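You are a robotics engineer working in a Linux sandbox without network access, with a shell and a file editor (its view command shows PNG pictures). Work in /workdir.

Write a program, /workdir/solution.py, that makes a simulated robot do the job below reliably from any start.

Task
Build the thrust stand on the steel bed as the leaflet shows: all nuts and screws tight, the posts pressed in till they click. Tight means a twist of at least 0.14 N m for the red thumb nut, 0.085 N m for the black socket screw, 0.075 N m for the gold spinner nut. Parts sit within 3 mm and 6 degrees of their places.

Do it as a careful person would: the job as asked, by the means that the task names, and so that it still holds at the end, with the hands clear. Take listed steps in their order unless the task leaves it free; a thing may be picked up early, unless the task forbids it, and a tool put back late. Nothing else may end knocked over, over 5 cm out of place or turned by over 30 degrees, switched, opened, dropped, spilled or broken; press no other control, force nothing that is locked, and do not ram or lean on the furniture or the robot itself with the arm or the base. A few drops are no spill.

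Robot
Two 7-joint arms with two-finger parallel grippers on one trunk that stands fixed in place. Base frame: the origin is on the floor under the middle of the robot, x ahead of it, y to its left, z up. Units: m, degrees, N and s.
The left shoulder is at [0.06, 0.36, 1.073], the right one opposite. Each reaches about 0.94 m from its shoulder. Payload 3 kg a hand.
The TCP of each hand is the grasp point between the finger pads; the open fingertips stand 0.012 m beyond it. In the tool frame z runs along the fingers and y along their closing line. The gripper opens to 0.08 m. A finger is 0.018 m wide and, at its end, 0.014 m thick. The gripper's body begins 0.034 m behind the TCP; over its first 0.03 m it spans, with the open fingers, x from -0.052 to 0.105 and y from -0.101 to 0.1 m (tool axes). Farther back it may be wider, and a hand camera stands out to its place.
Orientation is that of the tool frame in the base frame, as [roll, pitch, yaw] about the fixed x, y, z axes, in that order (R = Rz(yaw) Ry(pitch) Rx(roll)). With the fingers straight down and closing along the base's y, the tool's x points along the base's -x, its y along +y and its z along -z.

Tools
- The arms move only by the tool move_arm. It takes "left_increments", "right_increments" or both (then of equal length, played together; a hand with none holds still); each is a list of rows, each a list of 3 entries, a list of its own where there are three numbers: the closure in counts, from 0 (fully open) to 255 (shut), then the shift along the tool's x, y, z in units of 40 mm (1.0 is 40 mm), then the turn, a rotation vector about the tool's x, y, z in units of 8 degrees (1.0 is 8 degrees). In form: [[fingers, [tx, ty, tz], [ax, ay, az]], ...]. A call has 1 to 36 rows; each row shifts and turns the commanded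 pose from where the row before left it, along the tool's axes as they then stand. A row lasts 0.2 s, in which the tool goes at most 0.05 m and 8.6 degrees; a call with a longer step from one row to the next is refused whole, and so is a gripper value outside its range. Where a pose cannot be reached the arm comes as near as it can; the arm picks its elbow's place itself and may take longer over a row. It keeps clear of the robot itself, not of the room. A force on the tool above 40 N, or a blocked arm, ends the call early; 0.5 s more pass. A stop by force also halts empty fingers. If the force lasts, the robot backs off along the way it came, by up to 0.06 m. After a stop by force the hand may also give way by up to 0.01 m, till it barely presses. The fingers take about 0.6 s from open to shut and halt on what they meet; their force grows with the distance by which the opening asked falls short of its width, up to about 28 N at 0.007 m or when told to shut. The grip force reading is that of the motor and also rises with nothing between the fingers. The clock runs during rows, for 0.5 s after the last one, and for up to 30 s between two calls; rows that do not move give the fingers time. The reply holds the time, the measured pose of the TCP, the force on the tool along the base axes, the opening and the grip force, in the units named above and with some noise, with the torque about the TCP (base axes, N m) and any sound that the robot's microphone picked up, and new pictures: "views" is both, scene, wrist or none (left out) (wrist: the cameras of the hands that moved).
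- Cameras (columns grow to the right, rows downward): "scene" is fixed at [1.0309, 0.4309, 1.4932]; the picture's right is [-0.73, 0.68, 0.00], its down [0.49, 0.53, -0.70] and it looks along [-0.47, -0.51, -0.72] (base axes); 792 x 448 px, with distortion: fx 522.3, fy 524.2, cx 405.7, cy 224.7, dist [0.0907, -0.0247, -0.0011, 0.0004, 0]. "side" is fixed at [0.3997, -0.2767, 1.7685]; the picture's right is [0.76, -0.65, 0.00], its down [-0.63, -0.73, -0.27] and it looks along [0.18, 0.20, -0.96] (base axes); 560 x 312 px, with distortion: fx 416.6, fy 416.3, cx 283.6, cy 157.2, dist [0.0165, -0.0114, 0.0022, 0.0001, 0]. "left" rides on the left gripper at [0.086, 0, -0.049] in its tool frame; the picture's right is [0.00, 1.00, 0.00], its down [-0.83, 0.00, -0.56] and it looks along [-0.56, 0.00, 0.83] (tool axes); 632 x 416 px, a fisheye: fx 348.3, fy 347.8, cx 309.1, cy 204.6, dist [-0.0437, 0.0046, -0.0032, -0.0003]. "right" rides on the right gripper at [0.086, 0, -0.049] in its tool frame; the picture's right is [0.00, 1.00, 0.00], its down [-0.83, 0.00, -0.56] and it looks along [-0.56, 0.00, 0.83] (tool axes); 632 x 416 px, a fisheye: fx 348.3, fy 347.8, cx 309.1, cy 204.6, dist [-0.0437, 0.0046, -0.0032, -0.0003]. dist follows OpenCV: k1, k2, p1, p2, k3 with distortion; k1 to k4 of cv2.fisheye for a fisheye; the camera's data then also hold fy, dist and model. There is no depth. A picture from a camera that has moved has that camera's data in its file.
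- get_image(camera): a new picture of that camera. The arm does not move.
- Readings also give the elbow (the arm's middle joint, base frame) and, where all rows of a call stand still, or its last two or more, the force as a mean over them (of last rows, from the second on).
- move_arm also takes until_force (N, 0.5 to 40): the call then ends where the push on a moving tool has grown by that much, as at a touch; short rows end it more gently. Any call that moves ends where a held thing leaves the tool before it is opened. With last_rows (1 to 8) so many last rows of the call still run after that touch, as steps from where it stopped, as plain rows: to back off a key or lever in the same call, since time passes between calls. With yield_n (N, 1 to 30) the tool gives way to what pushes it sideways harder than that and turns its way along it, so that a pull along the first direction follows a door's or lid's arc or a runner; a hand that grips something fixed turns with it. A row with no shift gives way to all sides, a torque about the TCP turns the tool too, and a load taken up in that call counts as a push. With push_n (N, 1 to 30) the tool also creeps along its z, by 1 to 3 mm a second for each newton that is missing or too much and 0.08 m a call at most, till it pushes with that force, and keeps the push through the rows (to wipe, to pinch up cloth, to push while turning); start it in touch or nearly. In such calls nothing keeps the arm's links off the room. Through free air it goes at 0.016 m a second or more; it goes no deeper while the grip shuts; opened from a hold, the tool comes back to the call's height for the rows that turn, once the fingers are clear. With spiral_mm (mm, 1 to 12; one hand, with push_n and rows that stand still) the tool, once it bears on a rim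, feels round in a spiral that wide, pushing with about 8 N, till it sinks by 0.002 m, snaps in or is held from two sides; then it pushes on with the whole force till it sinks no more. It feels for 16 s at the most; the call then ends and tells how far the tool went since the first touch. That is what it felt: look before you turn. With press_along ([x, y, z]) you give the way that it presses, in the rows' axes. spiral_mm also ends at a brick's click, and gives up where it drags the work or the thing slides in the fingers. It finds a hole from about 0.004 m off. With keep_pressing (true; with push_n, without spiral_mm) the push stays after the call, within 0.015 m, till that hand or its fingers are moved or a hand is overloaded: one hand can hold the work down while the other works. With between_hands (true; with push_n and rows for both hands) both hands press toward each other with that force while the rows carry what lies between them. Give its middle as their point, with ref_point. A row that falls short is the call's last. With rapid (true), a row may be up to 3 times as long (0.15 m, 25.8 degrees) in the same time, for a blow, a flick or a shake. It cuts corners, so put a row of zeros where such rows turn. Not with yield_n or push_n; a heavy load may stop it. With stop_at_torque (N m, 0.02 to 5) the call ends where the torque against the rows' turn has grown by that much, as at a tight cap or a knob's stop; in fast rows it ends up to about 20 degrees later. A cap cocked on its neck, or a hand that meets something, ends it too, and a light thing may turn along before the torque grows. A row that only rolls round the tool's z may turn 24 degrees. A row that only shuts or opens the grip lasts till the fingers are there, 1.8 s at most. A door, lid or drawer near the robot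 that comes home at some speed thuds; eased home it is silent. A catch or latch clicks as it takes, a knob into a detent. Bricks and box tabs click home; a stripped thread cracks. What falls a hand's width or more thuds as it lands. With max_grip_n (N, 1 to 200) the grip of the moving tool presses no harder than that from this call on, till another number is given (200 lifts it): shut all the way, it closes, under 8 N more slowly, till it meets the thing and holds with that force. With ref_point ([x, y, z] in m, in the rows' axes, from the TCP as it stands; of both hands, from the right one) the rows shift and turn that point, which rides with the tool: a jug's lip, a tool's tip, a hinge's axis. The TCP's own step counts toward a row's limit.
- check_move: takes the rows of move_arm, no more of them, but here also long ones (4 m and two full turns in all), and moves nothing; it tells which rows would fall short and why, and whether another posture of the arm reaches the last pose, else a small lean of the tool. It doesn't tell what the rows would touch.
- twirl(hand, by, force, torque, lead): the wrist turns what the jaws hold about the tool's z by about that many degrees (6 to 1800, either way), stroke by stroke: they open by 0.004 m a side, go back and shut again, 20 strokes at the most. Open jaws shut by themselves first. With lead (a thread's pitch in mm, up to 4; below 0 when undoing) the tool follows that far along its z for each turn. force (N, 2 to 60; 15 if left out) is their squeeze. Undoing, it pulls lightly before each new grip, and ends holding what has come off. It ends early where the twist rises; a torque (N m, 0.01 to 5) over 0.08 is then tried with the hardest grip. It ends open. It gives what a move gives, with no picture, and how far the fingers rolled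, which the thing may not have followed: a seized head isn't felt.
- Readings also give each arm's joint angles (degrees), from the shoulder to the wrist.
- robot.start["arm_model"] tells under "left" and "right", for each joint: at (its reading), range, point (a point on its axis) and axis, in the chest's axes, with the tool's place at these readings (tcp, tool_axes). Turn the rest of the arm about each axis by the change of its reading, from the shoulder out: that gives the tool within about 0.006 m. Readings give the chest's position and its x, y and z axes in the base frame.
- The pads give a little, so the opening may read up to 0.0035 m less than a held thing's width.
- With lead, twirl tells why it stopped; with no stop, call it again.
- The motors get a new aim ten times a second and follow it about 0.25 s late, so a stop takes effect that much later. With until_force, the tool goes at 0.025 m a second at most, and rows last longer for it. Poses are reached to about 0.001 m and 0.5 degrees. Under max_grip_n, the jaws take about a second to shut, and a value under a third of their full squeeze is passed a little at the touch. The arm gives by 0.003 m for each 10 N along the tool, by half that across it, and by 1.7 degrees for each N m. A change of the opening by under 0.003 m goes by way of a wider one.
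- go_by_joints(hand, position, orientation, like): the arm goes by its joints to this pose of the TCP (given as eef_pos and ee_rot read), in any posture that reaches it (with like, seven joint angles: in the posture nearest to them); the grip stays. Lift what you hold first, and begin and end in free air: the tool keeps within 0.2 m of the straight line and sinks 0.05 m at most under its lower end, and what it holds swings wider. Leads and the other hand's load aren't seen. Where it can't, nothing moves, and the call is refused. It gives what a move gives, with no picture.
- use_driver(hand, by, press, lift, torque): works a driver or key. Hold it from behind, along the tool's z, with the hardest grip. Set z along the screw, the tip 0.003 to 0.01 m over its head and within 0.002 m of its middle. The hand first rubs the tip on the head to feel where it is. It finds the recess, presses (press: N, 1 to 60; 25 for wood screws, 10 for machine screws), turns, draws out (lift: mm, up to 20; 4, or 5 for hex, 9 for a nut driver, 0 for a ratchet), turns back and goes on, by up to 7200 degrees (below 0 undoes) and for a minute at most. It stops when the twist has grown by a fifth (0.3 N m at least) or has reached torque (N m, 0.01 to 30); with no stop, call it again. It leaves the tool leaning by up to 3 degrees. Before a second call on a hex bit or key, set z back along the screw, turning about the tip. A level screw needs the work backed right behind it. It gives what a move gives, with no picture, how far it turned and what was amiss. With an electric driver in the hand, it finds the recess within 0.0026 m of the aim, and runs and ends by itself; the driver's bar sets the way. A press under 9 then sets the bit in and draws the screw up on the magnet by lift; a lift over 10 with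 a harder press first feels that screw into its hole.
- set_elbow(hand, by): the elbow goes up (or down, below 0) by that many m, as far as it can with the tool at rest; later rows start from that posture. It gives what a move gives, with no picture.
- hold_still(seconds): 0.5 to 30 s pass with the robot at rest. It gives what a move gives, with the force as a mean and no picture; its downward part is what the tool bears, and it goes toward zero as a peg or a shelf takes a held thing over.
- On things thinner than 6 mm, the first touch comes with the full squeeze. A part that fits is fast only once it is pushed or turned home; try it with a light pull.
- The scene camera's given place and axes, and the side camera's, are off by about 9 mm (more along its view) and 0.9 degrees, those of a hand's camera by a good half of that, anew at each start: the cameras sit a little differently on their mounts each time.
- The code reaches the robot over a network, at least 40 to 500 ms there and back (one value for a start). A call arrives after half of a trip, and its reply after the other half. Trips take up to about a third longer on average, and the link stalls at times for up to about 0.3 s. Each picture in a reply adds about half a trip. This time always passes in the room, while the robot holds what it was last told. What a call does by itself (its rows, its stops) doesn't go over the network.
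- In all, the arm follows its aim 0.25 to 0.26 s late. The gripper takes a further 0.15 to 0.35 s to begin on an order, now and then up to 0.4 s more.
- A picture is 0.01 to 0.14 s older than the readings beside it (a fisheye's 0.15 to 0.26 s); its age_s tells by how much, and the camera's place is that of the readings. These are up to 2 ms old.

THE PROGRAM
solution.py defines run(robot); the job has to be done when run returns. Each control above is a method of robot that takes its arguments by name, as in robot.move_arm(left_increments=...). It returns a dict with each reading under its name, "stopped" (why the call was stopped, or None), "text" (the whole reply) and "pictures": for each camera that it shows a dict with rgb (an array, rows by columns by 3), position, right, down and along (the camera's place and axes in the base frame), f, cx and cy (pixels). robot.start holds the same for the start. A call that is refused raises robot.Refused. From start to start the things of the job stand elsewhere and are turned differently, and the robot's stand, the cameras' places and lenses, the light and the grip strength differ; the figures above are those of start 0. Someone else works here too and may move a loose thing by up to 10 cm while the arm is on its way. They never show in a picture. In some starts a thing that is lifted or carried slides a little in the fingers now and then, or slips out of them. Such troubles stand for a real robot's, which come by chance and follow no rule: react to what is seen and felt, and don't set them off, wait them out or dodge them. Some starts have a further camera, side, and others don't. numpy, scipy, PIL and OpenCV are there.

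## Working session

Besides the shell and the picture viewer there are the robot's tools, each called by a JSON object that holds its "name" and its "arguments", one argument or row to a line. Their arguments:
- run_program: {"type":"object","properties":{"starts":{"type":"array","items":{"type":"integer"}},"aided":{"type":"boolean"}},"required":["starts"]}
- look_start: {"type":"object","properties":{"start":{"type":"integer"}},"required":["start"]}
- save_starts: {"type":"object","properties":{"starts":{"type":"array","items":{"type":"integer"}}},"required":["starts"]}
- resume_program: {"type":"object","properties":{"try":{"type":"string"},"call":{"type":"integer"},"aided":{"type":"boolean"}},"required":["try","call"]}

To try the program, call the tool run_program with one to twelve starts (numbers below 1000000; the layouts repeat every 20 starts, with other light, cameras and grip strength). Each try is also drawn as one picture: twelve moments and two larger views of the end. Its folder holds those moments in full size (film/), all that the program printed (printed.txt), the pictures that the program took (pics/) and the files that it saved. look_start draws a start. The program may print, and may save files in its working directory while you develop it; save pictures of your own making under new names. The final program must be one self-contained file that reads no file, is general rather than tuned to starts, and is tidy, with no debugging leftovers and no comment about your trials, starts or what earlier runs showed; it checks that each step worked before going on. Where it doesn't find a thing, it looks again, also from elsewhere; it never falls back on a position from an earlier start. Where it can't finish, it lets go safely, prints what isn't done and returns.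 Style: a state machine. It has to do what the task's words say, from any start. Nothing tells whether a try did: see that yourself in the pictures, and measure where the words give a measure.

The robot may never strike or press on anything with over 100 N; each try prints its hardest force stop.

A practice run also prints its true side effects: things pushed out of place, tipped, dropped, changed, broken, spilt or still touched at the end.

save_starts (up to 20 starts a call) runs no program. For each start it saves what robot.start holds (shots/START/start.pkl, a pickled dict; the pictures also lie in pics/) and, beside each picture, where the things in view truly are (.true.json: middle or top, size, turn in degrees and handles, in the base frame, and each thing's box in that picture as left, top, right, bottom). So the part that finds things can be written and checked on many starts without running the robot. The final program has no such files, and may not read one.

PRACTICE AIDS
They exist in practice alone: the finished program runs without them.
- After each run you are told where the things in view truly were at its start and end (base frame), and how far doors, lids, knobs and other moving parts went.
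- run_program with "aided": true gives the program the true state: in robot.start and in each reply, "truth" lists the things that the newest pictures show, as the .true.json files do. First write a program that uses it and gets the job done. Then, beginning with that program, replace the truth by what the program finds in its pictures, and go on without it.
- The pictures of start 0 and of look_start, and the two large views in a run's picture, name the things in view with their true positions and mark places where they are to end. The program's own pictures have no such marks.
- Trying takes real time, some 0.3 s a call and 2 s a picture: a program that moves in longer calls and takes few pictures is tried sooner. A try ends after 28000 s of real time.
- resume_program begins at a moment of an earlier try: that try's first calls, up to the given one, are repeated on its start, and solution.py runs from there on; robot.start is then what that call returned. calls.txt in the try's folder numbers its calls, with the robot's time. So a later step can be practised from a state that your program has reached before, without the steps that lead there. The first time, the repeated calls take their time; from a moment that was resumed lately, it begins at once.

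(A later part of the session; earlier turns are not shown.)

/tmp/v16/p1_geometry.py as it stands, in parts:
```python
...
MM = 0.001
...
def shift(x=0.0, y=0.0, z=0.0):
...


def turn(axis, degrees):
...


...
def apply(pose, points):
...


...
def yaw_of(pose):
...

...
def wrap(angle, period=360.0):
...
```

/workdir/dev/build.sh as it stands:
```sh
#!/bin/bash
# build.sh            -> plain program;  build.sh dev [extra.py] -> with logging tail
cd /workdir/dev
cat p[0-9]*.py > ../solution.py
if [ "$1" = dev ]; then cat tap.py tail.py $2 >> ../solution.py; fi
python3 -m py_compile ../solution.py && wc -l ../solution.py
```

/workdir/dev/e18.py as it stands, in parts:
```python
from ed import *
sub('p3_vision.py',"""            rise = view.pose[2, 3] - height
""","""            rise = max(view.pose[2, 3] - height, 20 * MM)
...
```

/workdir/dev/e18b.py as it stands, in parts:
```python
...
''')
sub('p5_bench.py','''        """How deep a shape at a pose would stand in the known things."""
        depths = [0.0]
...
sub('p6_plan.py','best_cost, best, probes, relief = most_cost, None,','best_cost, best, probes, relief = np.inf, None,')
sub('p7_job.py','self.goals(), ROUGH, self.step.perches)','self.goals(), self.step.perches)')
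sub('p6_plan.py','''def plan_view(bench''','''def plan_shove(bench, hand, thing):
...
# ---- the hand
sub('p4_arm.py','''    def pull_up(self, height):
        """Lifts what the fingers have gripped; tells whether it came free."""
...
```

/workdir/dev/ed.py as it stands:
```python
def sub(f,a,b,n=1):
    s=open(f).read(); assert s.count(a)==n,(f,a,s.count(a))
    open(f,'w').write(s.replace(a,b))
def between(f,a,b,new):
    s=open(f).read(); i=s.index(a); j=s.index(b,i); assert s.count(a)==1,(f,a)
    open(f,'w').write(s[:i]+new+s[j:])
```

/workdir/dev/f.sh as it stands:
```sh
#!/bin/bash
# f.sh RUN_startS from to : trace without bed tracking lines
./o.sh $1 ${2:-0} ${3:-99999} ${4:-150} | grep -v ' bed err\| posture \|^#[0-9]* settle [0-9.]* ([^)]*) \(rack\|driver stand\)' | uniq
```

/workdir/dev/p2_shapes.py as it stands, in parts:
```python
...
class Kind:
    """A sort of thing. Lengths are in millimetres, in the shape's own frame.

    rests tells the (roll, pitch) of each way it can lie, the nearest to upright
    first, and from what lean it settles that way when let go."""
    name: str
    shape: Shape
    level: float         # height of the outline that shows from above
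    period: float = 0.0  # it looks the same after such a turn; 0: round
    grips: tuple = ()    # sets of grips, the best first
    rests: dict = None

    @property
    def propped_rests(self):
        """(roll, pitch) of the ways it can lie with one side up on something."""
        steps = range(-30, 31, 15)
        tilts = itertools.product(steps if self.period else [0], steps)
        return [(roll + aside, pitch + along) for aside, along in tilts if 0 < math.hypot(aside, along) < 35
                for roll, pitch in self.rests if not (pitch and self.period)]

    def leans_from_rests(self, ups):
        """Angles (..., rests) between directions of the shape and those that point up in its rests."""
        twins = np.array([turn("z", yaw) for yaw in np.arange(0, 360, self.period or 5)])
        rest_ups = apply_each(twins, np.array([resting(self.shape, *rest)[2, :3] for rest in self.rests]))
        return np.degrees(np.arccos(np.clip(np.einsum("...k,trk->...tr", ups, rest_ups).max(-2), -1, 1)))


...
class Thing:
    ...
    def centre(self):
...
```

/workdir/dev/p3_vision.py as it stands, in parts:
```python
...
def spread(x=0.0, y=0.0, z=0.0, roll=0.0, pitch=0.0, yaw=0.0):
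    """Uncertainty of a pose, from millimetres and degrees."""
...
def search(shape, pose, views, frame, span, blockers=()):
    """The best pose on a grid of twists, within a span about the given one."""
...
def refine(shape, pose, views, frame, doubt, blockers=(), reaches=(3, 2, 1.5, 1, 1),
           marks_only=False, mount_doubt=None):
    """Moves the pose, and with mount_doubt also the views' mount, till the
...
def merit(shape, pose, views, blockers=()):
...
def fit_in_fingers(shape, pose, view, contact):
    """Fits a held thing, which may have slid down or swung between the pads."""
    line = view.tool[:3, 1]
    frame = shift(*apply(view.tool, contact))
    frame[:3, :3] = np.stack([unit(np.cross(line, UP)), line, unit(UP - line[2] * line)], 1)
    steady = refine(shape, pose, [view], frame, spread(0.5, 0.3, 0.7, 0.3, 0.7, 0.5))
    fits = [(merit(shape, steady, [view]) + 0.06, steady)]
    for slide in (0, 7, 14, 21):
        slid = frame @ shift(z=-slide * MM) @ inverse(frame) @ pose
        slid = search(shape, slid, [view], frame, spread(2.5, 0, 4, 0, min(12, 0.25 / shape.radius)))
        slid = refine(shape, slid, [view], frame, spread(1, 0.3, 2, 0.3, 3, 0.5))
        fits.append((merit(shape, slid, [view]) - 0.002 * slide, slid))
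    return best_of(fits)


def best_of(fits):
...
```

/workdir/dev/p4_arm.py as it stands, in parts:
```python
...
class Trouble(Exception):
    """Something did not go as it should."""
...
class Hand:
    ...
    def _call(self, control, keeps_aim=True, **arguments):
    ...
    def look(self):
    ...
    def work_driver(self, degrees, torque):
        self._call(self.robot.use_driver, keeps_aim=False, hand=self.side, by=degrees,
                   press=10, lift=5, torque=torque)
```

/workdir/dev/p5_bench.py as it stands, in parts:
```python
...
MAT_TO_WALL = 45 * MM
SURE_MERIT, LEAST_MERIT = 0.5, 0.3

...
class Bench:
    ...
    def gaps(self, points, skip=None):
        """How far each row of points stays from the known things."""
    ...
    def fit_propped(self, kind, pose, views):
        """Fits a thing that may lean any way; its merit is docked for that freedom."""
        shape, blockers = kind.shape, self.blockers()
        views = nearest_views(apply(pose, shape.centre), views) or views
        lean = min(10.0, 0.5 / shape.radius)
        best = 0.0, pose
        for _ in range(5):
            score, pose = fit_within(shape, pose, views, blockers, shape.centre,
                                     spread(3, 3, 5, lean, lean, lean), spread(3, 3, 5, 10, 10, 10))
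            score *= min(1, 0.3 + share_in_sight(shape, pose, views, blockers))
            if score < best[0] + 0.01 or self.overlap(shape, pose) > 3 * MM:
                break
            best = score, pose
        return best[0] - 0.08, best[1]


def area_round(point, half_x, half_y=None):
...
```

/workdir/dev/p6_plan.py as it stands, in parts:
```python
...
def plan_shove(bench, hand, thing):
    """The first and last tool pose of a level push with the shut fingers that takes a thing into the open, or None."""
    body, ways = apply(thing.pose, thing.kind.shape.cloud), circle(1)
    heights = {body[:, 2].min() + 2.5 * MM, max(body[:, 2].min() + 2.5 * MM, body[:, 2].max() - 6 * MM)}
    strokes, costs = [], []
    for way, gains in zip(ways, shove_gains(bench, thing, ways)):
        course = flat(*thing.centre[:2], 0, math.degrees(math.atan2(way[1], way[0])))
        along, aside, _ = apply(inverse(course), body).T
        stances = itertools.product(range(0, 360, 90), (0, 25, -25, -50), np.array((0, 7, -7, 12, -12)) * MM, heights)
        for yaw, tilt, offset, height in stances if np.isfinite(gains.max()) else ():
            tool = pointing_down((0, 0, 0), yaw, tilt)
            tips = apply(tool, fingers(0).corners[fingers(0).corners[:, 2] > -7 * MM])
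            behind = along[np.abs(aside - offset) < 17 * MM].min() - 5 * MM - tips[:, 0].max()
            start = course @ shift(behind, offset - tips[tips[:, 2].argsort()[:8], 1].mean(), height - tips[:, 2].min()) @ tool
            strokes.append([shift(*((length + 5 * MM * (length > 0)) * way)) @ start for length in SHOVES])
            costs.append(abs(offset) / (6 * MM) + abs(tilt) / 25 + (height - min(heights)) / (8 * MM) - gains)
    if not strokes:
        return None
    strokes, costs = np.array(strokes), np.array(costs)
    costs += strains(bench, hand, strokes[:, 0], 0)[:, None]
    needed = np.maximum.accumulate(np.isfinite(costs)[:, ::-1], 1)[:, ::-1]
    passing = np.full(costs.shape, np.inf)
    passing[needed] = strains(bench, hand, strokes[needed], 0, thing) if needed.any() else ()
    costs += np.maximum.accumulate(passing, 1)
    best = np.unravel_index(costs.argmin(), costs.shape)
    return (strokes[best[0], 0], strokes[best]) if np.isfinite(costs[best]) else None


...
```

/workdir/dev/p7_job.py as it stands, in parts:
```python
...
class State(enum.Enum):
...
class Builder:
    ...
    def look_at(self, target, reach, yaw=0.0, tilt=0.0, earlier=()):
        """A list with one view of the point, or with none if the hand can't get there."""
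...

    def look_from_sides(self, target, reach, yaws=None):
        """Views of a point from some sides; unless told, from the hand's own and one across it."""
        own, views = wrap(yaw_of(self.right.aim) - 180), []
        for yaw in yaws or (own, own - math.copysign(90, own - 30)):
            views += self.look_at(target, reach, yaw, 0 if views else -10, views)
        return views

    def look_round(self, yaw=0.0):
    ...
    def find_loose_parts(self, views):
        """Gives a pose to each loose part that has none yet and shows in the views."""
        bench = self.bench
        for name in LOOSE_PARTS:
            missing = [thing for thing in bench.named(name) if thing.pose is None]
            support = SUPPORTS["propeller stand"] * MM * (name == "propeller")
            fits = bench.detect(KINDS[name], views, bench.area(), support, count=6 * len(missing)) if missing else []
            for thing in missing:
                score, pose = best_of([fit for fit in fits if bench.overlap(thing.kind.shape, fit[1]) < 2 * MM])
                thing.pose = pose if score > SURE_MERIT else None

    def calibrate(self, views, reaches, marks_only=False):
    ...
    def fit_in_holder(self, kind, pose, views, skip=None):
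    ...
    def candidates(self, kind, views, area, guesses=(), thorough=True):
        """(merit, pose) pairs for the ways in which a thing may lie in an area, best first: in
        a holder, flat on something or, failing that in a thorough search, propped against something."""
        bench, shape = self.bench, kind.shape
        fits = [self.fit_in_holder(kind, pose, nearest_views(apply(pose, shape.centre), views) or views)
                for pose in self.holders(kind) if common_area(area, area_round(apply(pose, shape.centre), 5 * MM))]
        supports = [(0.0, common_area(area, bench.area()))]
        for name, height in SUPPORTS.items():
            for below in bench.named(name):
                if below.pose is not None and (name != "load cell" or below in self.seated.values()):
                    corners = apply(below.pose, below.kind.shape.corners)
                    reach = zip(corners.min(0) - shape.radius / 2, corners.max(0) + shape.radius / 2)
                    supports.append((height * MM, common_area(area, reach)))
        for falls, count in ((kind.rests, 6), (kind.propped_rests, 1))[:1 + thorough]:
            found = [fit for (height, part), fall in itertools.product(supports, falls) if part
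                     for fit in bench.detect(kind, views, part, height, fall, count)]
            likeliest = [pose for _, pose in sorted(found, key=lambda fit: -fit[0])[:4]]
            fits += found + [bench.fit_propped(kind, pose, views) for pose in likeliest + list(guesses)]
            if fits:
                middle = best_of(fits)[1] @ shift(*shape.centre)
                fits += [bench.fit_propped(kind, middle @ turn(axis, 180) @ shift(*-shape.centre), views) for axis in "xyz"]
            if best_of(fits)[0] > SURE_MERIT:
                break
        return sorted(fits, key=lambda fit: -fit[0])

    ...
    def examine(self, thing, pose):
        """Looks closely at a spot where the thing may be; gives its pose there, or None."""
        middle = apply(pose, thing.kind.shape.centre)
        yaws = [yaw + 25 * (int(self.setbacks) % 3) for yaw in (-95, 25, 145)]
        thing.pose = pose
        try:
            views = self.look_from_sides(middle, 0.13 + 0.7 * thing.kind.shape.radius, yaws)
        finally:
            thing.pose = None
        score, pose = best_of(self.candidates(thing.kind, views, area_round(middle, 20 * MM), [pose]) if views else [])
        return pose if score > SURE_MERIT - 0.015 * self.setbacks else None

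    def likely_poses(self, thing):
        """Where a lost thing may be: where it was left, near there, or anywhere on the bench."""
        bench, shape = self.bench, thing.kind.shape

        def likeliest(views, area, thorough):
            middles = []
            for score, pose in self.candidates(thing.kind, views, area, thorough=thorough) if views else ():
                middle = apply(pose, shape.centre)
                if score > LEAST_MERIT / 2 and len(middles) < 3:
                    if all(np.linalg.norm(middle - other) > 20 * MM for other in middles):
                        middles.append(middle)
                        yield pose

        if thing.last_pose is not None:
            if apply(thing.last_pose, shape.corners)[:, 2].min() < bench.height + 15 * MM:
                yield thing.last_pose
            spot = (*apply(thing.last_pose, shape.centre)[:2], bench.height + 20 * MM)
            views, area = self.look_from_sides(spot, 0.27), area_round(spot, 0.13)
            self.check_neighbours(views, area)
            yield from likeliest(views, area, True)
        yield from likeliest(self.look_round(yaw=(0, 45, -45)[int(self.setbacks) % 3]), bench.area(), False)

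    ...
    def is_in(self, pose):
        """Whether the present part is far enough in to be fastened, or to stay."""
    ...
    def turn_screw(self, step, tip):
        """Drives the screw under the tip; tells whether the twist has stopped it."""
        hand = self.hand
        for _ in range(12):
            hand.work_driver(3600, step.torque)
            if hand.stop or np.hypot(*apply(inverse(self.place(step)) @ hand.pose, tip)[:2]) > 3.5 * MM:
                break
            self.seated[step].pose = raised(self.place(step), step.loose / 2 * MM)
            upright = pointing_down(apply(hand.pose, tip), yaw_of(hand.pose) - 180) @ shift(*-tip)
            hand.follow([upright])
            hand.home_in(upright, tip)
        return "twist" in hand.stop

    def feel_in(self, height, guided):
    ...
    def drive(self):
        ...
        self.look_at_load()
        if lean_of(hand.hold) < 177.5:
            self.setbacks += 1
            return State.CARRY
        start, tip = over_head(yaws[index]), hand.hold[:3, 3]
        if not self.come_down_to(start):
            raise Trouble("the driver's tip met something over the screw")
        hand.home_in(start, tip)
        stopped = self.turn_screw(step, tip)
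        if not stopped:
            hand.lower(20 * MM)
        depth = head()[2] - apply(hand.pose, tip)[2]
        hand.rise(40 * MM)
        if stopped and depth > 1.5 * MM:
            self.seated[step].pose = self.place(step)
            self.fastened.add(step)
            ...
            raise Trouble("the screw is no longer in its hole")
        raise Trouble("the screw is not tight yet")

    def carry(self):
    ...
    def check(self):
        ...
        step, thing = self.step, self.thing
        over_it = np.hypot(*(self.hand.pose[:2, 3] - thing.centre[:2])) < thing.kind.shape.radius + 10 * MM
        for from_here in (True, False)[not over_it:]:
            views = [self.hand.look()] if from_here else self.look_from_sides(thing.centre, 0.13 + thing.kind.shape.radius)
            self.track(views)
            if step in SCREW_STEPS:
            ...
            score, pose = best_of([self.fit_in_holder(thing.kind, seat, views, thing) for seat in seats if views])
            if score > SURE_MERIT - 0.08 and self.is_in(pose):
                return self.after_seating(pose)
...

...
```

```bash
cd /workdir/dev; python3 t82.py | awk '$0 ~ / 0\.[2-9]/' | sed 's/_start/_/' | paste - - | head -70
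```

```text
driver 0.63 019_61 480 71 90.0 90	driver 0.64 019_61 506 71 90.0 90
guard ring 0.13 019_62 801 13 0.5 28	guard ring 0.14 019_62 837 13 0.8 28
guard ring 0.17 019_62 794 14 0.5 28	guard ring 0.17 019_62 820 13 0.7 28
guard ring 0.22 019_62 843 12 33.2 28	guard ring 0.69 019_68 798 6 4.1 4
guard ring 0.71 019_68 822 3 33.4 33	guard ring 0.72 019_62 893 9 20.4 20
guard ring 0.74 019_62 773 4 30.8 31	guard ring 0.76 020_75 692 7 5.4 6
guard ring 0.78 019_62 862 8 28.4 28	load cell 0.25 019_66 121 52 1.9 18
load cell 0.26 019_66 97 41 103.0 18	load cell 0.26 019_66 132 57 146.8 18
load cell 0.26 019_66 145 14 143.3 18	load cell 0.27 019_63 162 31 103.0 12
load cell 0.27 019_66 115 36 146.8 18	load cell 0.27 019_66 163 38 146.8 18
load cell 0.27 019_66 169 52 1.2 18	load cell 0.27 019_66 186 52 1.2 18
load cell 0.28 019_63 185 36 146.8 12	load cell 0.28 019_66 84 37 146.8 18
load cell 0.28 019_66 213 50 77.0 18	load cell 0.29 019_63 136 57 150.0 12
load cell 0.29 019_63 174 508 90.0 12	load cell 0.29 019_63 218 56 146.8 12
load cell 0.29 019_63 226 511 180.0 12	load cell 0.29 019_66 180 51 77.0 18
load cell 0.33 019_66 109 432 61.1 18	load cell 0.36 019_63 168 112 168.3 12
load cell 0.45 020_58 189 13 89.9 90	load cell 0.54 020_58 167 13 90.0 90
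load cell 0.59 019_66 205 446 90.0 18	load cell 0.64 020_58 141 55 90.0 90
load cell 0.67 020_66 85 47 18.8 19	load cell 0.69 020_58 212 53 0.0 0
load cell 0.71 019_63 107 53 0.0 0	load cell 0.71 020_63 111 53 0.2 0
load cell 0.78 020_58 116 52 11.1 12	load cell 0.78 020_63 136 53 0.2 0
motor 0.2 019_67 257 28 95.8 96	motor 0.2 019_73 263 17 30.0 96
motor 0.21 019_73 257 11 81.0 96	motor 0.21 019_73 356 12 81.0 96
motor 0.21 019_73 395 21 0.0 96	motor 0.21 019_73 429 11 81.0 96
motor 0.21 019_73 465 11 81.0 96	motor 0.22 019_73 337 21 0.0 96
motor 0.22 019_73 363 32 95.2 96	motor 0.22 019_73 381 22 0.0 96
motor 0.22 019_73 484 11 81.0 96	motor 0.23 019_73 306 21 0.0 96
motor 0.23 019_73 498 6 110.3 96	motor 0.24 019_64 269 532 131.7 96
motor 0.24 019_73 292 11 81.0 96	motor 0.25 019_73 270 8 96.0 96
motor 0.25 019_73 449 30 95.8 96	motor 0.26 019_73 369 36 132.0 96
motor 0.27 019_73 387 26 95.2 96	motor 0.28 019_73 320 36 132.0 96
motor 0.28 019_73 327 27 95.2 96	motor 0.29 019_73 455 27 95.2 96
motor 0.41 019_67 263 24 96.1 96	motor 0.42 019_67 251 24 95.5 96
motor 0.52 019_67 283 24 96.0 96	motor 0.59 019_61 223 24 96.0 96
motor 0.59 019_73 231 24 96.0 96	motor 0.64 019_67 305 24 96.0 96
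motor 0.7 019_61 245 23 96.0 96	post 0.2 019_74 623 50 88.6 0
post 0.2 019_74 684 199 92.0 0	post 0.2 019_74 799 166 92.0 0
post 0.2 019_74 820 33 107.0 0	post 0.2 019_74 859 161 77.0 0
post 0.21 019_74 830 88 92.0 0	post 0.23 019_74 667 384 92.0 0
post 0.23 019_74 791 383 107.0 0	post 0.23 019_74 871 387 92.0 0
post 0.24 019_74 646 68 77.0 0	post 0.24 019_74 736 93 105.4 0
post 0.24 019_74 743 207 92.0 0	post 0.25 019_74 674 326 89.9 0
post 0.26 019_74 635 50 89.6 0	post 0.26 019_74 729 388 92.0 0
post 0.61 019_62 629 38 92.0 92	post 0.64 019_62 599 38 92.0 92
post 0.64 019_68 666 38 92.0 92	post 0.69 019_62 658 38 92.0 92
post 0.69 019_68 692 37 92.0 92	post 0.71 019_68 579 38 92.9 93
post 0.71 019_68 629 39 92.0 92	post 0.77 019_68 649 38 92.0 92
post 0.8 019_68 609 38 92.0 92	propeller 0.2 020_83 434 58 180.0 0
propeller 0.2 020_83 487 55 90.0 0	propeller 0.21 019_68 396 63 170.5 29
propeller 0.21 020_81 271 67 172.9 0	propeller 0.21 020_83 300 65 169.1 0
propeller 0.25 019_65 797 2 33.2 90	propeller 0.25 020_83 382 11 165.0 0
propeller 0.25 020_83 411 5 90.0 0	propeller 0.26 019_61 685 9 158.9 0
propeller 0.26 019_65 471 2 21.1 90	propeller 0.26 019_65 514 2 23.7 90
propeller 0.27 019_65 537 1 21.1 90	propeller 0.27 019_65 580 1 33.2 90
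propeller 0.27 019_65 603 5 180.0 90	propeller 0.27 019_65 646 1 33.2 90
propeller 0.27 019_65 673 3 15.0 90	propeller 0.27 019_65 717 2 52.3 90
propeller 0.27 019_65 749 1 28.9 90	propeller 0.27 019_65 761 2 33.2 90
propeller 0.27 019_65 769 2 33.2 90	propeller 0.28 019_65 548 1 33.2 90
propeller 0.28 019_65 554 4 30.0 90	propeller 0.28 019_65 614 2 33.2 90
propeller 0.28 019_65 684 1 33.2 90	propeller 0.28 020_83 355 2 90.0 0
propeller 0.29 019_65 482 1 33.2 90	propeller 0.29 019_65 776 2 33.2 90
propeller 0.3 019_65 488 2 33.2 90	propeller 0.3 019_65 560 1 33.2 90
propeller 0.3 019_65 626 1 33.2 90	propeller 0.3 019_65 691 1 33.2 90
propeller 0.31 019_68 384 1 154.9 29	propeller 0.32 019_68 426 1 145.4 29
propeller 0.33 019_68 436 4 15.0 29	propeller 0.35 019_65 587 1 33.2 90
propeller 0.35 019_65 724 2 33.2 90	propeller 0.36 019_65 521 1 33.2 90
propeller 0.36 019_65 653 1 33.2 90	propeller 0.37 019_68 390 2 21.1 29
propeller 0.45 019_68 447 3 17.3 29	propeller 0.48 019_68 416 3 20.0 29
propeller 0.52 019_65 451 1 5.0 0	propeller 0.54 019_61 727 0 0.0 0
propeller 0.57 019_61 696 0 0.0 0	propeller 0.58 019_61 660 0 180.0 180
```

```bash
cd /workdir/dev; python3 - <<'EOF'
from ed import *
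sub('p3_vision.py','''    fits = [(merit(shape, steady, [view]) + 0.06, steady)]
''','''    swung = search(shape, pose, [view], frame, spread(1.5, 0, 1.5, yaw=6))
    swung = refine(shape, swung, [view], frame, spread(1, 0.3, 1, 0.3, 1, 3))
    fits = [(merit(shape, steady, [view]) + 0.06, steady), (merit(shape, swung, [view]) - 0.05, swung)]
''')
EOF
./f.sh 020_start75 296 400 200; grep -n 'use_driver' /workdir/runs/020_start75/log.txt | cut -c1-60 | wc -l;  ./lg.sh 020_start75 305 392 420 | grep -i 'use_driver\|STOP' | cut -c1-400
```

```text
#301 in hand 0.79 moved(0.1,-0.2,0.2) turned 0.1 driver err(-0.5,-0.4,-0.0) yaw-0.2 tl0
#301 t841 DRIVE driver sb0.0
#304 in hand 0.83 moved(-0.3,0.1,0.1) turned 0.1 driver err(-0.7,-0.7,-0.0) yaw-0.2 tl1
!! #316 Trouble the screw is not tight yet
#316 t925 DRIVE driver sb1.0
#318 in hand 0.79 moved(-0.1,-0.1,0.2) turned 0.2 driver err(-0.2,0.3,0.3) yaw0.2 tl1
!! #329 Trouble the screw is not tight yet
#329 t997 DRIVE driver sb2.0
#332 in hand 0.80 moved(0.3,0.3,0.1) turned 0.2 driver err(0.4,0.1,-0.6) yaw-0.1 tl1
#346 t1111 DRIVE driver sb2.0
#349 in hand 0.79 moved(-0.4,-0.1,-0.2) turned 0.2 driver err(0.5,0.4,-0.3) yaw0.2 tl1
!! #363 Trouble the screw is not tight yet
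#363 t1193 DRIVE driver sb3.0
#365 in hand 0.78 moved(-0.1,-0.2,-0.0) turned 0.1 driver err(0.1,-0.2,-0.6) yaw0.1 tl1
!! #376 Trouble the screw is not tight yet
#376 t1262 DRIVE driver sb4.0
#378 in hand 0.84 moved(-0.2,0.4,-0.1) turned 0.3 driver err(-0.3,-0.1,-0.3) yaw-0.1 tl2
!! #388 Trouble the screw is not tight yet
#388 t1332 DRIVE driver sb5.0
#391 in hand 0.84 moved(0.0,1.2,1.1) turned 1.1 driver err(-0.1,0.9,0.3) yaw-0.3 tl2
9
#313 use_driver {by: 3600,press: 10,lift: 5,torque: 0.13} t921.1 p[0.6344,-0.1533,0.9215] r[179.9,0.7,106.6] F[0.5,0.6,-1.7] w0.0226 gf31.2  turned: 351.0
#314 {5 rows g255,until_force: 3.0} t922.5 p[0.6349,-0.1534,0.9172] r[179.9,0.8,106.6] F[0.7,-0.4,-0.9] w0.0226 gf31.1 STOP stopped in row 3: TOUCH
#315 {4 rows g255,until_force: 3.0} t923.6 p[0.6349,-0.1534,0.9172] r[179.9,0.8,106.6] F[0.2,-0.8,0.6] w0.0226 gf31.0 STOP stopped in row 2: TOUCH
#326 use_driver {by: 3600,press: 10,lift: 5,torque: 0.13} t993.0 p[0.6354,-0.154,0.9201] r[-180.0,0.7,83.0] F[0.6,0.2,-1.6] w0.0226 gf31.2  turned: 774.0
#327 {5 rows g255,until_force: 3.0} t994.4 p[0.6354,-0.1539,0.9147] r[-180.0,0.7,83.0] F[0.0,0.6,-0.3] w0.0226 gf30.4 STOP stopped in row 3: TOUCH
#328 {4 rows g255,until_force: 3.0} t995.5 p[0.6354,-0.1538,0.9147] r[180.0,0.8,83.0] F[-0.6,0.3,-0.8] w0.0226 gf31.3 STOP stopped in row 2: TOUCH
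#341 use_driver {by: 3600,press: 10,lift: 5,torque: 0.13} t1081.7 p[0.6359,-0.1521,0.9156] r[-180.0,1.3,106.3] F[-0.6,-0.3,-1.3] w0.0226 gf31.0  turned: 171.0
#345 use_driver {by: 3600,press: 10,lift: 5,torque: 0.13} t1109.7 p[0.6372,-0.1516,0.9094] r[179.9,1.7,159.3] F[-0.1,-0.3,0.9] w0.0226 gf30.7 STOP the twist has grown turned: 21.0 | stopped: the twist has grown
#360 use_driver {by: 3600,press: 10,lift: 5,torque: 0.13} t1189.0 p[0.6344,-0.1964,0.9182] r[-179.8,2.1,-116.8] F[0.0,-0.2,0.4] w0.0226 gf31.0 STOP the bit has found no recess turned: 0.0 | stopped: the bit has found no recess
#361 {6 rows g255,until_force: 3.0} t1190.2 p[0.6344,-0.1964,0.9182] r[-179.8,2.1,-116.8] F[-0.2,-0.9,-0.2] w0.0226 gf30.5 STOP stopped in row 2: TOUCH
#362 {6 rows g255,until_force: 3.0} t1191.3 p[0.6344,-0.1963,0.9182] r[-179.8,2.1,-116.8] F[-0.1,0.0,0.5] w0.0226 gf31.1 STOP stopped in row 2: TOUCH
#373 use_driver {by: 3600,press: 10,lift: 5,torque: 0.13} t1258.8 p[0.6377,-0.1999,0.9211] r[-179.6,2.4,103.1] F[0.0,-0.3,-1.3] w0.0226 gf31.1  turned: 341.0
#374 {6 rows g255,until_force: 3.0} t1260.2 p[0.6377,-0.1993,0.9165] r[-179.6,2.4,103.0] F[-0.4,0.5,0.9] w0.0226 gf31.3 STOP stopped in row 4: TOUCH
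#375 {4 rows g255,until_force: 3.0} t1261.4 p[0.6378,-0.1993,0.9165] r[-179.6,2.3,103.1] F[0.5,-0.2,0.3] w0.0226 gf31.1 STOP stopped in row 2: TOUCH
#385 use_driver {by: 3600,press: 10,lift: 5,torque: 0.13} t1328.9 p[0.6361,-0.2002,0.9189] r[180.0,2.7,86.1] F[-0.1,-0.2,-0.7] w0.0226 gf31.2  turned: 686.0
#386 {6 rows g255,until_force: 3.0} t1330.2 p[0.6366,-0.1995,0.9142] r[179.9,2.7,86.1] F[-0.1,-0.3,-1.1] w0.0226 gf31.0 STOP stopped in row 3: TOUCH
#387 {4 rows g255,until_force: 3.0} t1331.4 p[0.6366,-0.1996,0.9142] r[180.0,2.7,86.1] F[0.0,-0.5,-0.5] w0.0226 gf31.1 STOP stopped in row 2: TOUCH
```

```bash
cd /workdir/runs; for d in 015_* 018_* 019_* 020_*; do n=$(grep -c 'not tight yet' $d/out.txt); u=$(grep -c use_driver $d/log.txt); [ $u -gt 0 ] && echo "$d nty=$n calls=$u norecess=$(grep -c 'no recess' $d/log.txt) $(grep use_driver $d/log.txt | grep -o 'turned: [0-9]*' | cut -d' ' -f2 | tr '\n' ' ')"; done; grep -h use_driver 0{15,18,19,20}_*/log.txt | grep -o 'stopped: .*' | cut -c1-90 | sort | uniq -c; grep -h -m1 use_driver 020_start75/log.txt | cut -c1-900
```

```text
015_start1001 nty=0 calls=6 norecess=0 351 1031 233 131 1029 498 
015_start12 nty=0 calls=9 norecess=0 71 574 859 31 371 181 90 111 92 
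015_start15 nty=0 calls=6 norecess=0 734 674 279 594 421 746 
015_start16 nty=0 calls=8 norecess=0 564 684 141 20 716 272 351 144 
015_start19 nty=0 calls=7 norecess=0 544 949 373 140 381 774 171 
015_start25 nty=0 calls=6 norecess=0 341 441 784 574 623 473 
015_start30 nty=3 calls=11 norecess=3 0 382 242 0 262 0 257 512 665 504 64 
015_start37 nty=2 calls=10 norecess=2 121 131 161 311 278 0 0 534 644 48 
015_start7 nty=3 calls=10 norecess=3 0 81 655 0 0 331 211 141 262 736 
015_start8 nty=1 calls=8 norecess=1 382 604 615 341 270 0 593 52 
018_start22 nty=0 calls=9 norecess=0 474 352 271 117 250 101 101 121 195 
018_start34 nty=0 calls=6 norecess=0 371 970 446 466 930 298 
018_start45 nty=2 calls=10 norecess=1 0 101 171 221 261 169 411 131 321 334 
018_start57 nty=0 calls=6 norecess=0 91 898 712 647 794 467 
019_start61 nty=1 calls=8 norecess=1 90 281 0 573 262 362 970 493 
019_start62 nty=1 calls=7 norecess=1 0 827 967 321 441 151 148 
019_start65 nty=2 calls=7 norecess=1 785 171 616 484 0 543 393 
019_start68 nty=0 calls=7 norecess=0 461 181 716 8 614 969 250 
019_start74 nty=2 calls=8 norecess=2 545 0 252 522 0 715 644 445 
020_start70 nty=0 calls=7 norecess=0 271 291 858 111 283 110 661 
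020_start72 nty=1 calls=7 norecess=0 554 181 272 83 544 616 449 
020_start75 nty=5 calls=9 norecess=1 351 774 171 21 0 341 686 141 20 
020_start77 nty=1 calls=7 norecess=1 0 696 988 100 536 474 639 
020_start78 nty=0 calls=8 norecess=0 341 572 552 292 452 492 532 224 
020_start79 nty=0 calls=6 norecess=0 534 674 367 262 724 637 
     17 stopped: the bit has found no recess
     50 stopped: the twist has grown
#313 [1531] use_driver {'hand': 'right', 'by': 3600, 'press': 10, 'lift': 5, 'torque': 0.13} q[36, 22, -16, 113, 7, 46, 88] t921.1 p[0.6344, -0.1533, 0.9215] r[179.9, 0.7, 106.6] F[0.5, 0.6, -1.7] M[0.0, 0.0, 0.03] w0.0226 gf31.2  turned: 351.0
```

```bash
cd /workdir/dev; python3 - <<'EOF'
from ed import *
f='p7_job.py'
sub('p4_arm.py','''        self._call(self.robot.use_driver, keeps_aim=False, hand=self.side, by=degrees,
                   press=10, lift=5, torque=torque)
''','''        """Turns a screw with the held driver; tells by how much."""
        return self._call(self.robot.use_driver, keeps_aim=False, hand=self.side, by=degrees,
                          press=10, lift=5, torque=torque)["turned"]
''')
sub(f,'''        """Drives the screw under the tip; tells whether the twist has stopped it."""
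        hand = self.hand
        for _ in range(12):
            hand.work_driver(3600, step.torque)
''','''        """Drives the screw under the tip; tells by how much, and whether the twist has stopped it."""
        hand, turned = self.hand, 0.0
        for _ in range(12):
            turned += hand.work_driver(3600, step.torque)
''')
sub(f,'''        return "twist" in hand.stop
''','''        return turned, "twist" in hand.stop
''')
sub(f,'''        stopped = self.turn_screw(step, tip)
''','''        turned, stopped = self.turn_screw(step, tip)
''')
sub(f,'''        raise Trouble("the screw is not tight yet")
''','''        if turned < 90:
            raise Trouble("the driver has not turned the screw")
        self.setbacks += 0.4
        return State.DRIVE
''')
sub(f,'''    def look_from_sides(self, target, reach, yaws=None):
        """Views of a point from some sides; unless told, from the hand's own and one across it."""
        own, views = wrap(yaw_of(self.right.aim) - 180), []
        for yaw in yaws or (own, own - math.copysign(90, own - 30)):
            views += self.look_at(target, reach, yaw, 0 if views else -10, views)
        return views
''','''    def look_from_sides(self, target, reach):
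        """Views of a point from the hand's own side and from one across it."""
        own = wrap(yaw_of(self.right.aim) - 180)
        views = self.look_at(target, reach, own, -10)
        return views + self.look_at(target, reach, own - math.copysign(90, own - 30), 0, views)
''')
between(f,'''        """Looks closely at a spot where the thing may be''','''    def likely_poses''','''        """Looks at a spot where the thing may be from three sides; gives its pose there, or None.
        The views differ in reach too, as the hand casts a shadow from close by."""
        middle, views = apply(pose, thing.kind.shape.centre), []
        thing.pose = pose
        try:
            for yaw, reach in ((-95, 0.13), (25, 0.21), (145, 0.17)):
                views += self.look_at(middle, reach + 0.6 * thing.kind.shape.radius,
                                      yaw + 25 * (int(self.setbacks) % 3), 0 if views else -10, views)
        finally:
            thing.pose = None
        score, pose = best_of(self.candidates(thing.kind, views, area_round(middle, 20 * MM), [pose]))
        return pose if score > FAIR_MERIT - 0.01 * self.setbacks else None

''')
sub(f,'''        bench, shape = self.bench, kind.shape
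        fits = [self.fit_in_holder(''','''        if not views:
            return []
        bench, shape = self.bench, kind.shape
        fits = [self.fit_in_holder(''')
sub(f,"for score, pose in self.candidates(thing.kind, views, area, thorough=thorough) if views else ():","for score, pose in self.candidates(thing.kind, views, area, thorough=thorough):")
sub(f,"if score > SURE_MERIT - 0.08 and self.is_in(pose):","if score > FAIR_MERIT and self.is_in(pose):")
sub('p5_bench.py',"SURE_MERIT, LEAST_MERIT = 0.5, 0.3","SURE_MERIT, FAIR_MERIT, LEAST_MERIT = 0.5, 0.42, 0.3")
sub('p5_bench.py','''        """Fits a thing that may lean any way; its merit is docked for that freedom."""''','''        """Fits a thing that may lean any way. Its merit is docked for
        that freedom, and more so with nothing near for it to lean on."""''')
sub('p5_bench.py','''        return best[0] - 0.08, best[1]
''','''        score, pose = best
        return score - (0.08 if self.gaps(apply(pose, shape.probes)) < 8 * MM else 0.2), pose
''')
EOF
grep -n "look_from_sides" p*.py; awk 'length>120 {print FILENAME":"FNR": "length}' p*.py; grep -n "def depth" -A12 p2_shapes.py; sed -n 1,118p p2_shapes.py
```

```text
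p7_job.py:140:    def look_from_sides(self, target, reach):
p7_job.py:183:        views = self.look_from_sides(apply(thing.pose, (0, 0, 0.02)), 0.15)
p7_job.py:292:            views, area = self.look_from_sides(spot, 0.27), area_round(spot, 0.13)
p7_job.py:772:            views = [self.hand.look()] if from_here else self.look_from_sides(thing.centre, 0.13 + thing.kind.shape.radius)
p7_job.py:850:        views = self.look_from_sides(self.place(RING_STEP)[:3, 3], 0.22)
p6_plan.py:222: 127
p7_job.py:232: 124
p7_job.py:772: 123
62:    def depth(self, points):
63-        """How far each point lies outside the shape (below 0: inside)."""
64-        beyond = points @ self.planes[:, :3].T + self.planes[:, 3]
65-        return np.maximum.reduceat(beyond, self.first_planes, axis=1).min(1)
66-
67-    def shades(self, points, eye):
68-        """Which of the points the shape hides from an eye."""
69-        beyond = points @ self.planes[:, :3].T + self.planes[:, 3] + 0.1 * MM
70-        rate = (eye - points) @ self.planes[:, :3].T + 1e-12
71-        crossing = -beyond / rate
72-        enter = np.maximum.reduceat(np.where(rate < 0, crossing, 0), self.first_planes, axis=1)
73-        leave = np.minimum.reduceat(np.where(rate > 0, crossing, 1), self.first_planes, axis=1)
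74-        return (np.maximum(enter, 0) < np.minimum(leave, 1)).any(1)


# --------------------------------------------------------------------------
# Shapes: unions of convex solids, drawn in millimetres
# --------------------------------------------------------------------------

def box(x, y, z):
    return np.array([[a, b, c] for a in x for b in y for c in z], float)


def circle(radius, x=0.0, y=0.0, z=0.0, sides=24):
    angles = np.linspace(0, 2 * math.pi, sides, endpoint=False)
    return np.stack([x + radius * np.cos(angles), y + radius * np.sin(angles), z + 0 * angles], 1)


def lathe(*profile, x=0.0, y=0.0, sides=24):
    """Solid of revolution through the given (radius, height) pairs."""
    return np.vstack([circle(radius, x, y, z, sides) for radius, z in profile])


def rod(radius, z, x=0.0, y=0.0, sides=24):
    return lathe((radius, z[0]), (radius, z[1]), x=x, y=y, sides=sides)


def slab(x, y, z, corner):
    """Level rectangle with rounded corners."""
    return np.vstack([circle(corner, a, b, z, 20) for a in (x[0] + corner, x[1] - corner)
                      for b in (y[0] + corner, y[1] - corner)])


def panel(x, y, z):
    return box(x, y, [z])[[0, 1, 3, 2]]


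def cut_up(start, end, spacing):
    count = max(1, round(np.linalg.norm(end - start) / spacing))
    return start + (np.arange(count)[:, None] + 0.5) / count * (end - start)


class Shape:
    """Convex solids, each with its paint, and marks (holes, labels) on top faces.

    It holds points along all edges, each with its direction and the normals of
    the two faces that meet there, and points spread over the painted faces."""

    def __init__(self, solids, marks=(), spacing=2.0):
        hulls = [ConvexHull(corners * MM) for _, corners in solids]
        self.corners = np.vstack([hull.points[hull.vertices] for hull in hulls])
        planes = [np.unique(hull.equations.round(6), axis=0) for hull in hulls]
        self.solids = [(hull.points, faces) for hull, faces in zip(hulls, planes)]
        self.planes = np.vstack(planes)
        self.first_planes = np.cumsum([0] + [len(p) for p in planes[:-1]])
        self.centre = (self.corners.min(0) + self.corners.max(0)) / 2
        self.radius = np.linalg.norm(self.corners - self.centre, axis=1).max()
        self.height = self.corners[:, 2].max()
        self._trace_edges(hulls, marks, spacing * MM)
        self._spread_skin(hulls, [paint for paint, _ in solids], marks, 1.5 * spacing * MM)
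        outermost = np.vstack([self.corners, self.points])
        self.probes = outermost[np.unique(np.round(outermost / (4 * MM)), axis=0, return_index=True)[1]]
        self.cloud = np.vstack([self.corners, self.points[self.sharp], self.skin])

    def depth(self, points):
        """How far each point lies outside the shape (below 0: inside)."""
        beyond = points @ self.planes[:, :3].T + self.planes[:, 3]
        return np.maximum.reduceat(beyond, self.first_planes, axis=1).min(1)

    def shades(self, points, eye):
        """Which of the points the shape hides from an eye."""
        beyond = points @ self.planes[:, :3].T + self.planes[:, 3] + 0.1 * MM
        rate = (eye - points) @ self.planes[:, :3].T + 1e-12
        crossing = -beyond / rate
        enter = np.maximum.reduceat(np.where(rate < 0, crossing, 0), self.first_planes, axis=1)
        leave = np.minimum.reduceat(np.where(rate > 0, crossing, 1), self.first_planes, axis=1)
        return (np.maximum(enter, 0) < np.minimum(leave, 1)).any(1)

    def _trace_edges(self, hulls, marks, spacing):
        rows = []
        for hull in hulls:
            for face, (corners, others) in enumerate(zip(hull.simplices, hull.neighbors)):
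                for skipped, other in enumerate(others):
                    normals = hull.equations[[face, other], :3]
                    if other > face and normals[0] @ normals[1] < 0.9999:
                        start, end = hull.points[np.delete(corners, skipped)]
                        rows += [(point, unit(end - start), *normals)
                                 for point in cut_up(start, end, spacing)]
        rows = np.array(rows)
        points, first, second = rows[:, 0], rows[:, 2], rows[:, 3]
        cosine = (first * second).sum(1, keepdims=True)
        free = np.ones(len(rows), bool)
        for face, other in ((first, second), (second, first)):
            onward = unit(other - cosine * face)
            free &= (cosine[:, 0] > 0.7) | (self.depth(points + 0.5 * MM * (onward - face)) > 0)
        rows = list(rows[free & (self.depth(points) > -0.05 * MM)])
        solid_count = len(rows)
        for _, line in marks:
            for start, end in zip(line * MM, np.roll(line, -1, 0) * MM):
                rows += [(point, unit(end - start), UP, UP) for point in cut_up(start, end, spacing)]
        rows = np.array(rows)
        self.points, self.along, self.faces = rows[:, 0], rows[:, 1], rows[:, 2:]
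        self.marked = np.arange(len(rows)) >= solid_count
        self.sharp = self.marked | ((rows[:, 2] * rows[:, 3]).sum(1) < 0.7)

    def _spread_skin(self, hulls, paints, marks, spacing):
        dice = np.random.default_rng(0)
        points, normals, names = [], [], []
        for hull, paint in zip(hulls, paints):
            corners = hull.points[hull.simplices]
            areas = np.linalg.norm(np.cross(*(corners[:, 1:] - corners[:, :1]).swapaxes(0, 1)), axis=1)
            picks = dice.choice(len(areas), int(hull.area / spacing ** 2) + 1, p=areas / areas.sum())
            points.append((dice.dirichlet([1, 1, 1], len(picks))[..., None] * corners[picks]).sum(1))
            normals.append(hull.equations[picks, :3])
            names += [paint or ""] * len(picks)
        points, normals, names = np.vstack(points), np.vstack(normals), np.array(names, "U8")
        for paint, line in marks:
            inside = (np.abs(points / MM - line.mean(0)) < np.ptp(line, axis=0) / 2 + 0.01).all(1)
            names[inside] = paint or ""
        bare = self.depth(points + 0.2 * MM * normals) > 0
        self.skin, self.skin_normals, self.paints = points[bare], normals[bare], names[bare]
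```

```bash
cd /workdir/dev; python3 - <<'EOF'
from ed import *
f='p7_job.py'
sub(f,"as the hand casts a shadow from close by.","as a shiny part may hardly show from close by.")
sub(f,'''                fits += [bench.fit_propped(kind, middle @ turn(axis, 180) @ shift(*-shape.centre), views) for axis in "xyz"]
''','''                fits += [bench.fit_propped(kind, middle @ turn(axis, 180) @ shift(*-shape.centre), views)
                         for axis in "xyz"]
''')
sub(f,'''        over_it = np.hypot(*(self.hand.pose[:2, 3] - thing.centre[:2])) < thing.kind.shape.radius + 10 * MM
        for from_here in (True, False)[not over_it:]:
            views = [self.hand.look()] if from_here else self.look_from_sides(thing.centre, 0.13 + thing.kind.shape.radius)
''','''        radius = thing.kind.shape.radius
        over_it = np.hypot(*(self.hand.pose[:2, 3] - thing.centre[:2])) < radius + 10 * MM
        for from_here in (True, False) if over_it else (False,):
            views = [self.hand.look()] if from_here else self.look_from_sides(thing.centre, 0.13 + radius)
''')
sub('p6_plan.py','''            start = course @ shift(behind, offset - tips[tips[:, 2].argsort()[:8], 1].mean(), height - tips[:, 2].min()) @ tool
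''','''            lowest = tips[tips[:, 2].argsort()[:8]]
            start = course @ shift(behind, offset - lowest[:, 1].mean(), height - lowest[0, 2]) @ tool
''')
sub('p2_shapes.py','''    rests tells the (roll, pitch) of each way it can lie, the nearest to upright
    first, and from what lean it settles that way when let go."""''','''    rests maps the (roll, pitch) of each way it can lie, the nearest to upright
    first, to the lean in degrees from which it still settles that way."""''')
EOF
cat t9.py | head -40; time python3 t9.py 0 5 13 2>&1 | tail -30; python3 -m pyflakes --version 2>/dev/null
```

```text
from world import *
import sys
for s in map(int,sys.argv[1:]) if len(sys.argv)>1 else range(20):
    b=world(s); out=[]; t0=time.time()
    while True:
        w=[st for st in b.agenda if st not in b.done]
        if not w: break
        b.step=st=w[0]
        spare=[t for t in b.bench.named(st.part) if t not in b.seated.values()]
        if not spare: b.done.add(st); continue
        b.thing=th=spare[0]
        G=plan_grasp(b.bench,b.right,th,b.goals(),end_on=st.perches)
        o=gs(G,th)
        if G is None:
            for h in (b.right,b.left):
                G2=plan_grasp(b.bench,h,th,set_downs(b.bench,(b.right,h),th)); o+=' stage-%s:%s'%(h.side,gs(G2,th))
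                if G2 or b.driver_is_in_the_way(): break
            if not G2 and b.driver_is_in_the_way(): b.plan_driver_detour(); out.append('DETOUR'); continue
        out.append('%s %s'%(st.part[:5],o))
        th.pose=b.place(st); b.done.add(st)
        if st.part!='driver': b.seated[st]=th
    print(s,' | '.join(out),'%.0fs'%(time.time()-t0),flush=True)
0 space t0 w24+16 c(0,7) | load  t0 w24+16 c(0,4) | thumb t0 w20+16 c(0,4) | thumb t0 w20+16 c(0,4) | motor t0 w32+16 c(0,4) | screw t0 w10+16 c(2.5,4) | screw t0 w10+16 c(2.5,4) | drive t0 w23+16 c(0,4) | prope t0 w13+16 c(0,7) | spinn t0 w16+16 c(0,4) | post t0 w13+16 c(0,4) | post t0 w13+16 c(0,4) | post t0 w13+16 c(0,4) | guard t-35 w4+16 c(0,9.5) 8s
5 space t15 w71+9 c(0,9.5) | load  t-10 w24+16 c(0,4) | thumb t-10 w20+16 c(0,7) | thumb t0 w20+16 c(0,4) | motor t0 w28+16 c(-5.5,5) | screw t-5 w10+16 c(5.5,5) | screw t0 w10+16 c(-2.5,4) | drive t0 w23+16 c(0,4) | prope t0 w13+16 c(0,7) | spinn NONE stage-right:t-10 w16+16 c(0,7) | post t0 w13+16 c(0,4) | post t0 w13+16 c(0,4) | post t0 w13+16 c(0,4) | guard t-10 w4+16 c(0,4) 12s
13 space t0 w71+9 c(0,9.5) | load  t-5 w24+16 c(0,4) | thumb t0 w20+16 c(0,4) | thumb t0 w20+16 c(0,4) | motor t-5 w32+16 c(0,4) | screw t-5 w10+16 c(5.5,5) | DETOUR | drive t0 w23+16 c(0,4) | screw r5 t10 w10+8 c(-6.5,9.5) | drive t0 w23+16 c(0,4) | prope t0 w13+16 c(0,7) | spinn t0 w16+16 c(0,4) | post t0 w13+16 c(0,4) | post t0 w13+16 c(0,4) | post t0 w13+16 c(0,4) | guard t0 w4+16 c(0,4) 59s
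real	1m19.978s
user	1m19.597s
sys	0m0.252s
```

```bash
cd /workdir/dev; cat tap.py | head -50; sed -i 's/torque=torque)\["turned"\]/torque=torque).get("turned", 0.0)/' p4_arm.py; ./build.sh; mkdir -p old/v19; cp p*.py old/v19/; grep -n "print(" ../solution.py; tail -5 ../solution.py
```

```text
import time as _t, pickle as _pk
class Tap:
    """development only: logs every call"""
    def __init__(s,r):
        s._r=r; s.start=r.start; s.Refused=r.Refused; s._f=open('log.txt','w'); s._n=0; s._t0=_t.time()
    def __getattr__(s,name):
        fn=getattr(s._r,name)
        def call(**k):
            s._n+=1
            d={a:(('%d rows g%d'%(len(b),b[-1][0])) if a.endswith('increments') else b) for a,b in k.items()}
            try: rep=fn(**k)
            except s._r.Refused as e:
                s._f.write('#%d %s %s REFUSED %s\n'%(s._n,name,d,e)); s._f.flush(); raise
            h=k.get('hand') or ('left' if 'left_increments' in k and 'right_increments' not in k else 'right')
            known=('clock','left_','right_','chest','left joints','right joints','taken')
            extra=[l for l in rep['text'].split('\n') if not l.startswith(known)]
            st=''
            if h+'_eef_pos' in rep:
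                st='q%s '%[round(x) for x in rep[h+'_joint angles']]+'t%.1f p%s r%s F%s M%s w%.4f gf%.1f'%(rep['clock'],rep[h+'_eef_pos'],rep[h+'_ee_rot'],rep[h+'_contact_force'],rep[h+'_moment'],rep[h+'_gripper_width'],rep[h+'_finger_force'])
            s._f.write('#%d [%.0f] %s %s %s %s %s\n'%(s._n,_t.time()-s._t0,name,d,st,('STOP '+str(rep['stopped'])) if rep.get('stopped') else '',' | '.join(extra))); s._f.flush()
            s.last=rep
            if name=='twirl' and 'fingers rolled' not in rep:
                s._f.write('KEYS %s\n'%list(rep)); print('NO KEY',[k for k in rep if 'roll' in k]); rep['fingers rolled']=float(rep['text'].split('fingers rolled:')[1].split()[0])
            return rep
        return call
2435 ../solution.py
1647:                print(f"Setback: {trouble}.")
1654:                print(f"Fault: {fault!r}.")
2395:        print("Not done: " + "; ".join(faults) + "." if faults else "The thrust stand is built.")
2427:                print(f"Setback: {trouble}.")
2430:        print("Not done: " + ", ".join(undone) + ".")
        return State.DONE


def run(robot):
    Builder(robot).run()
```

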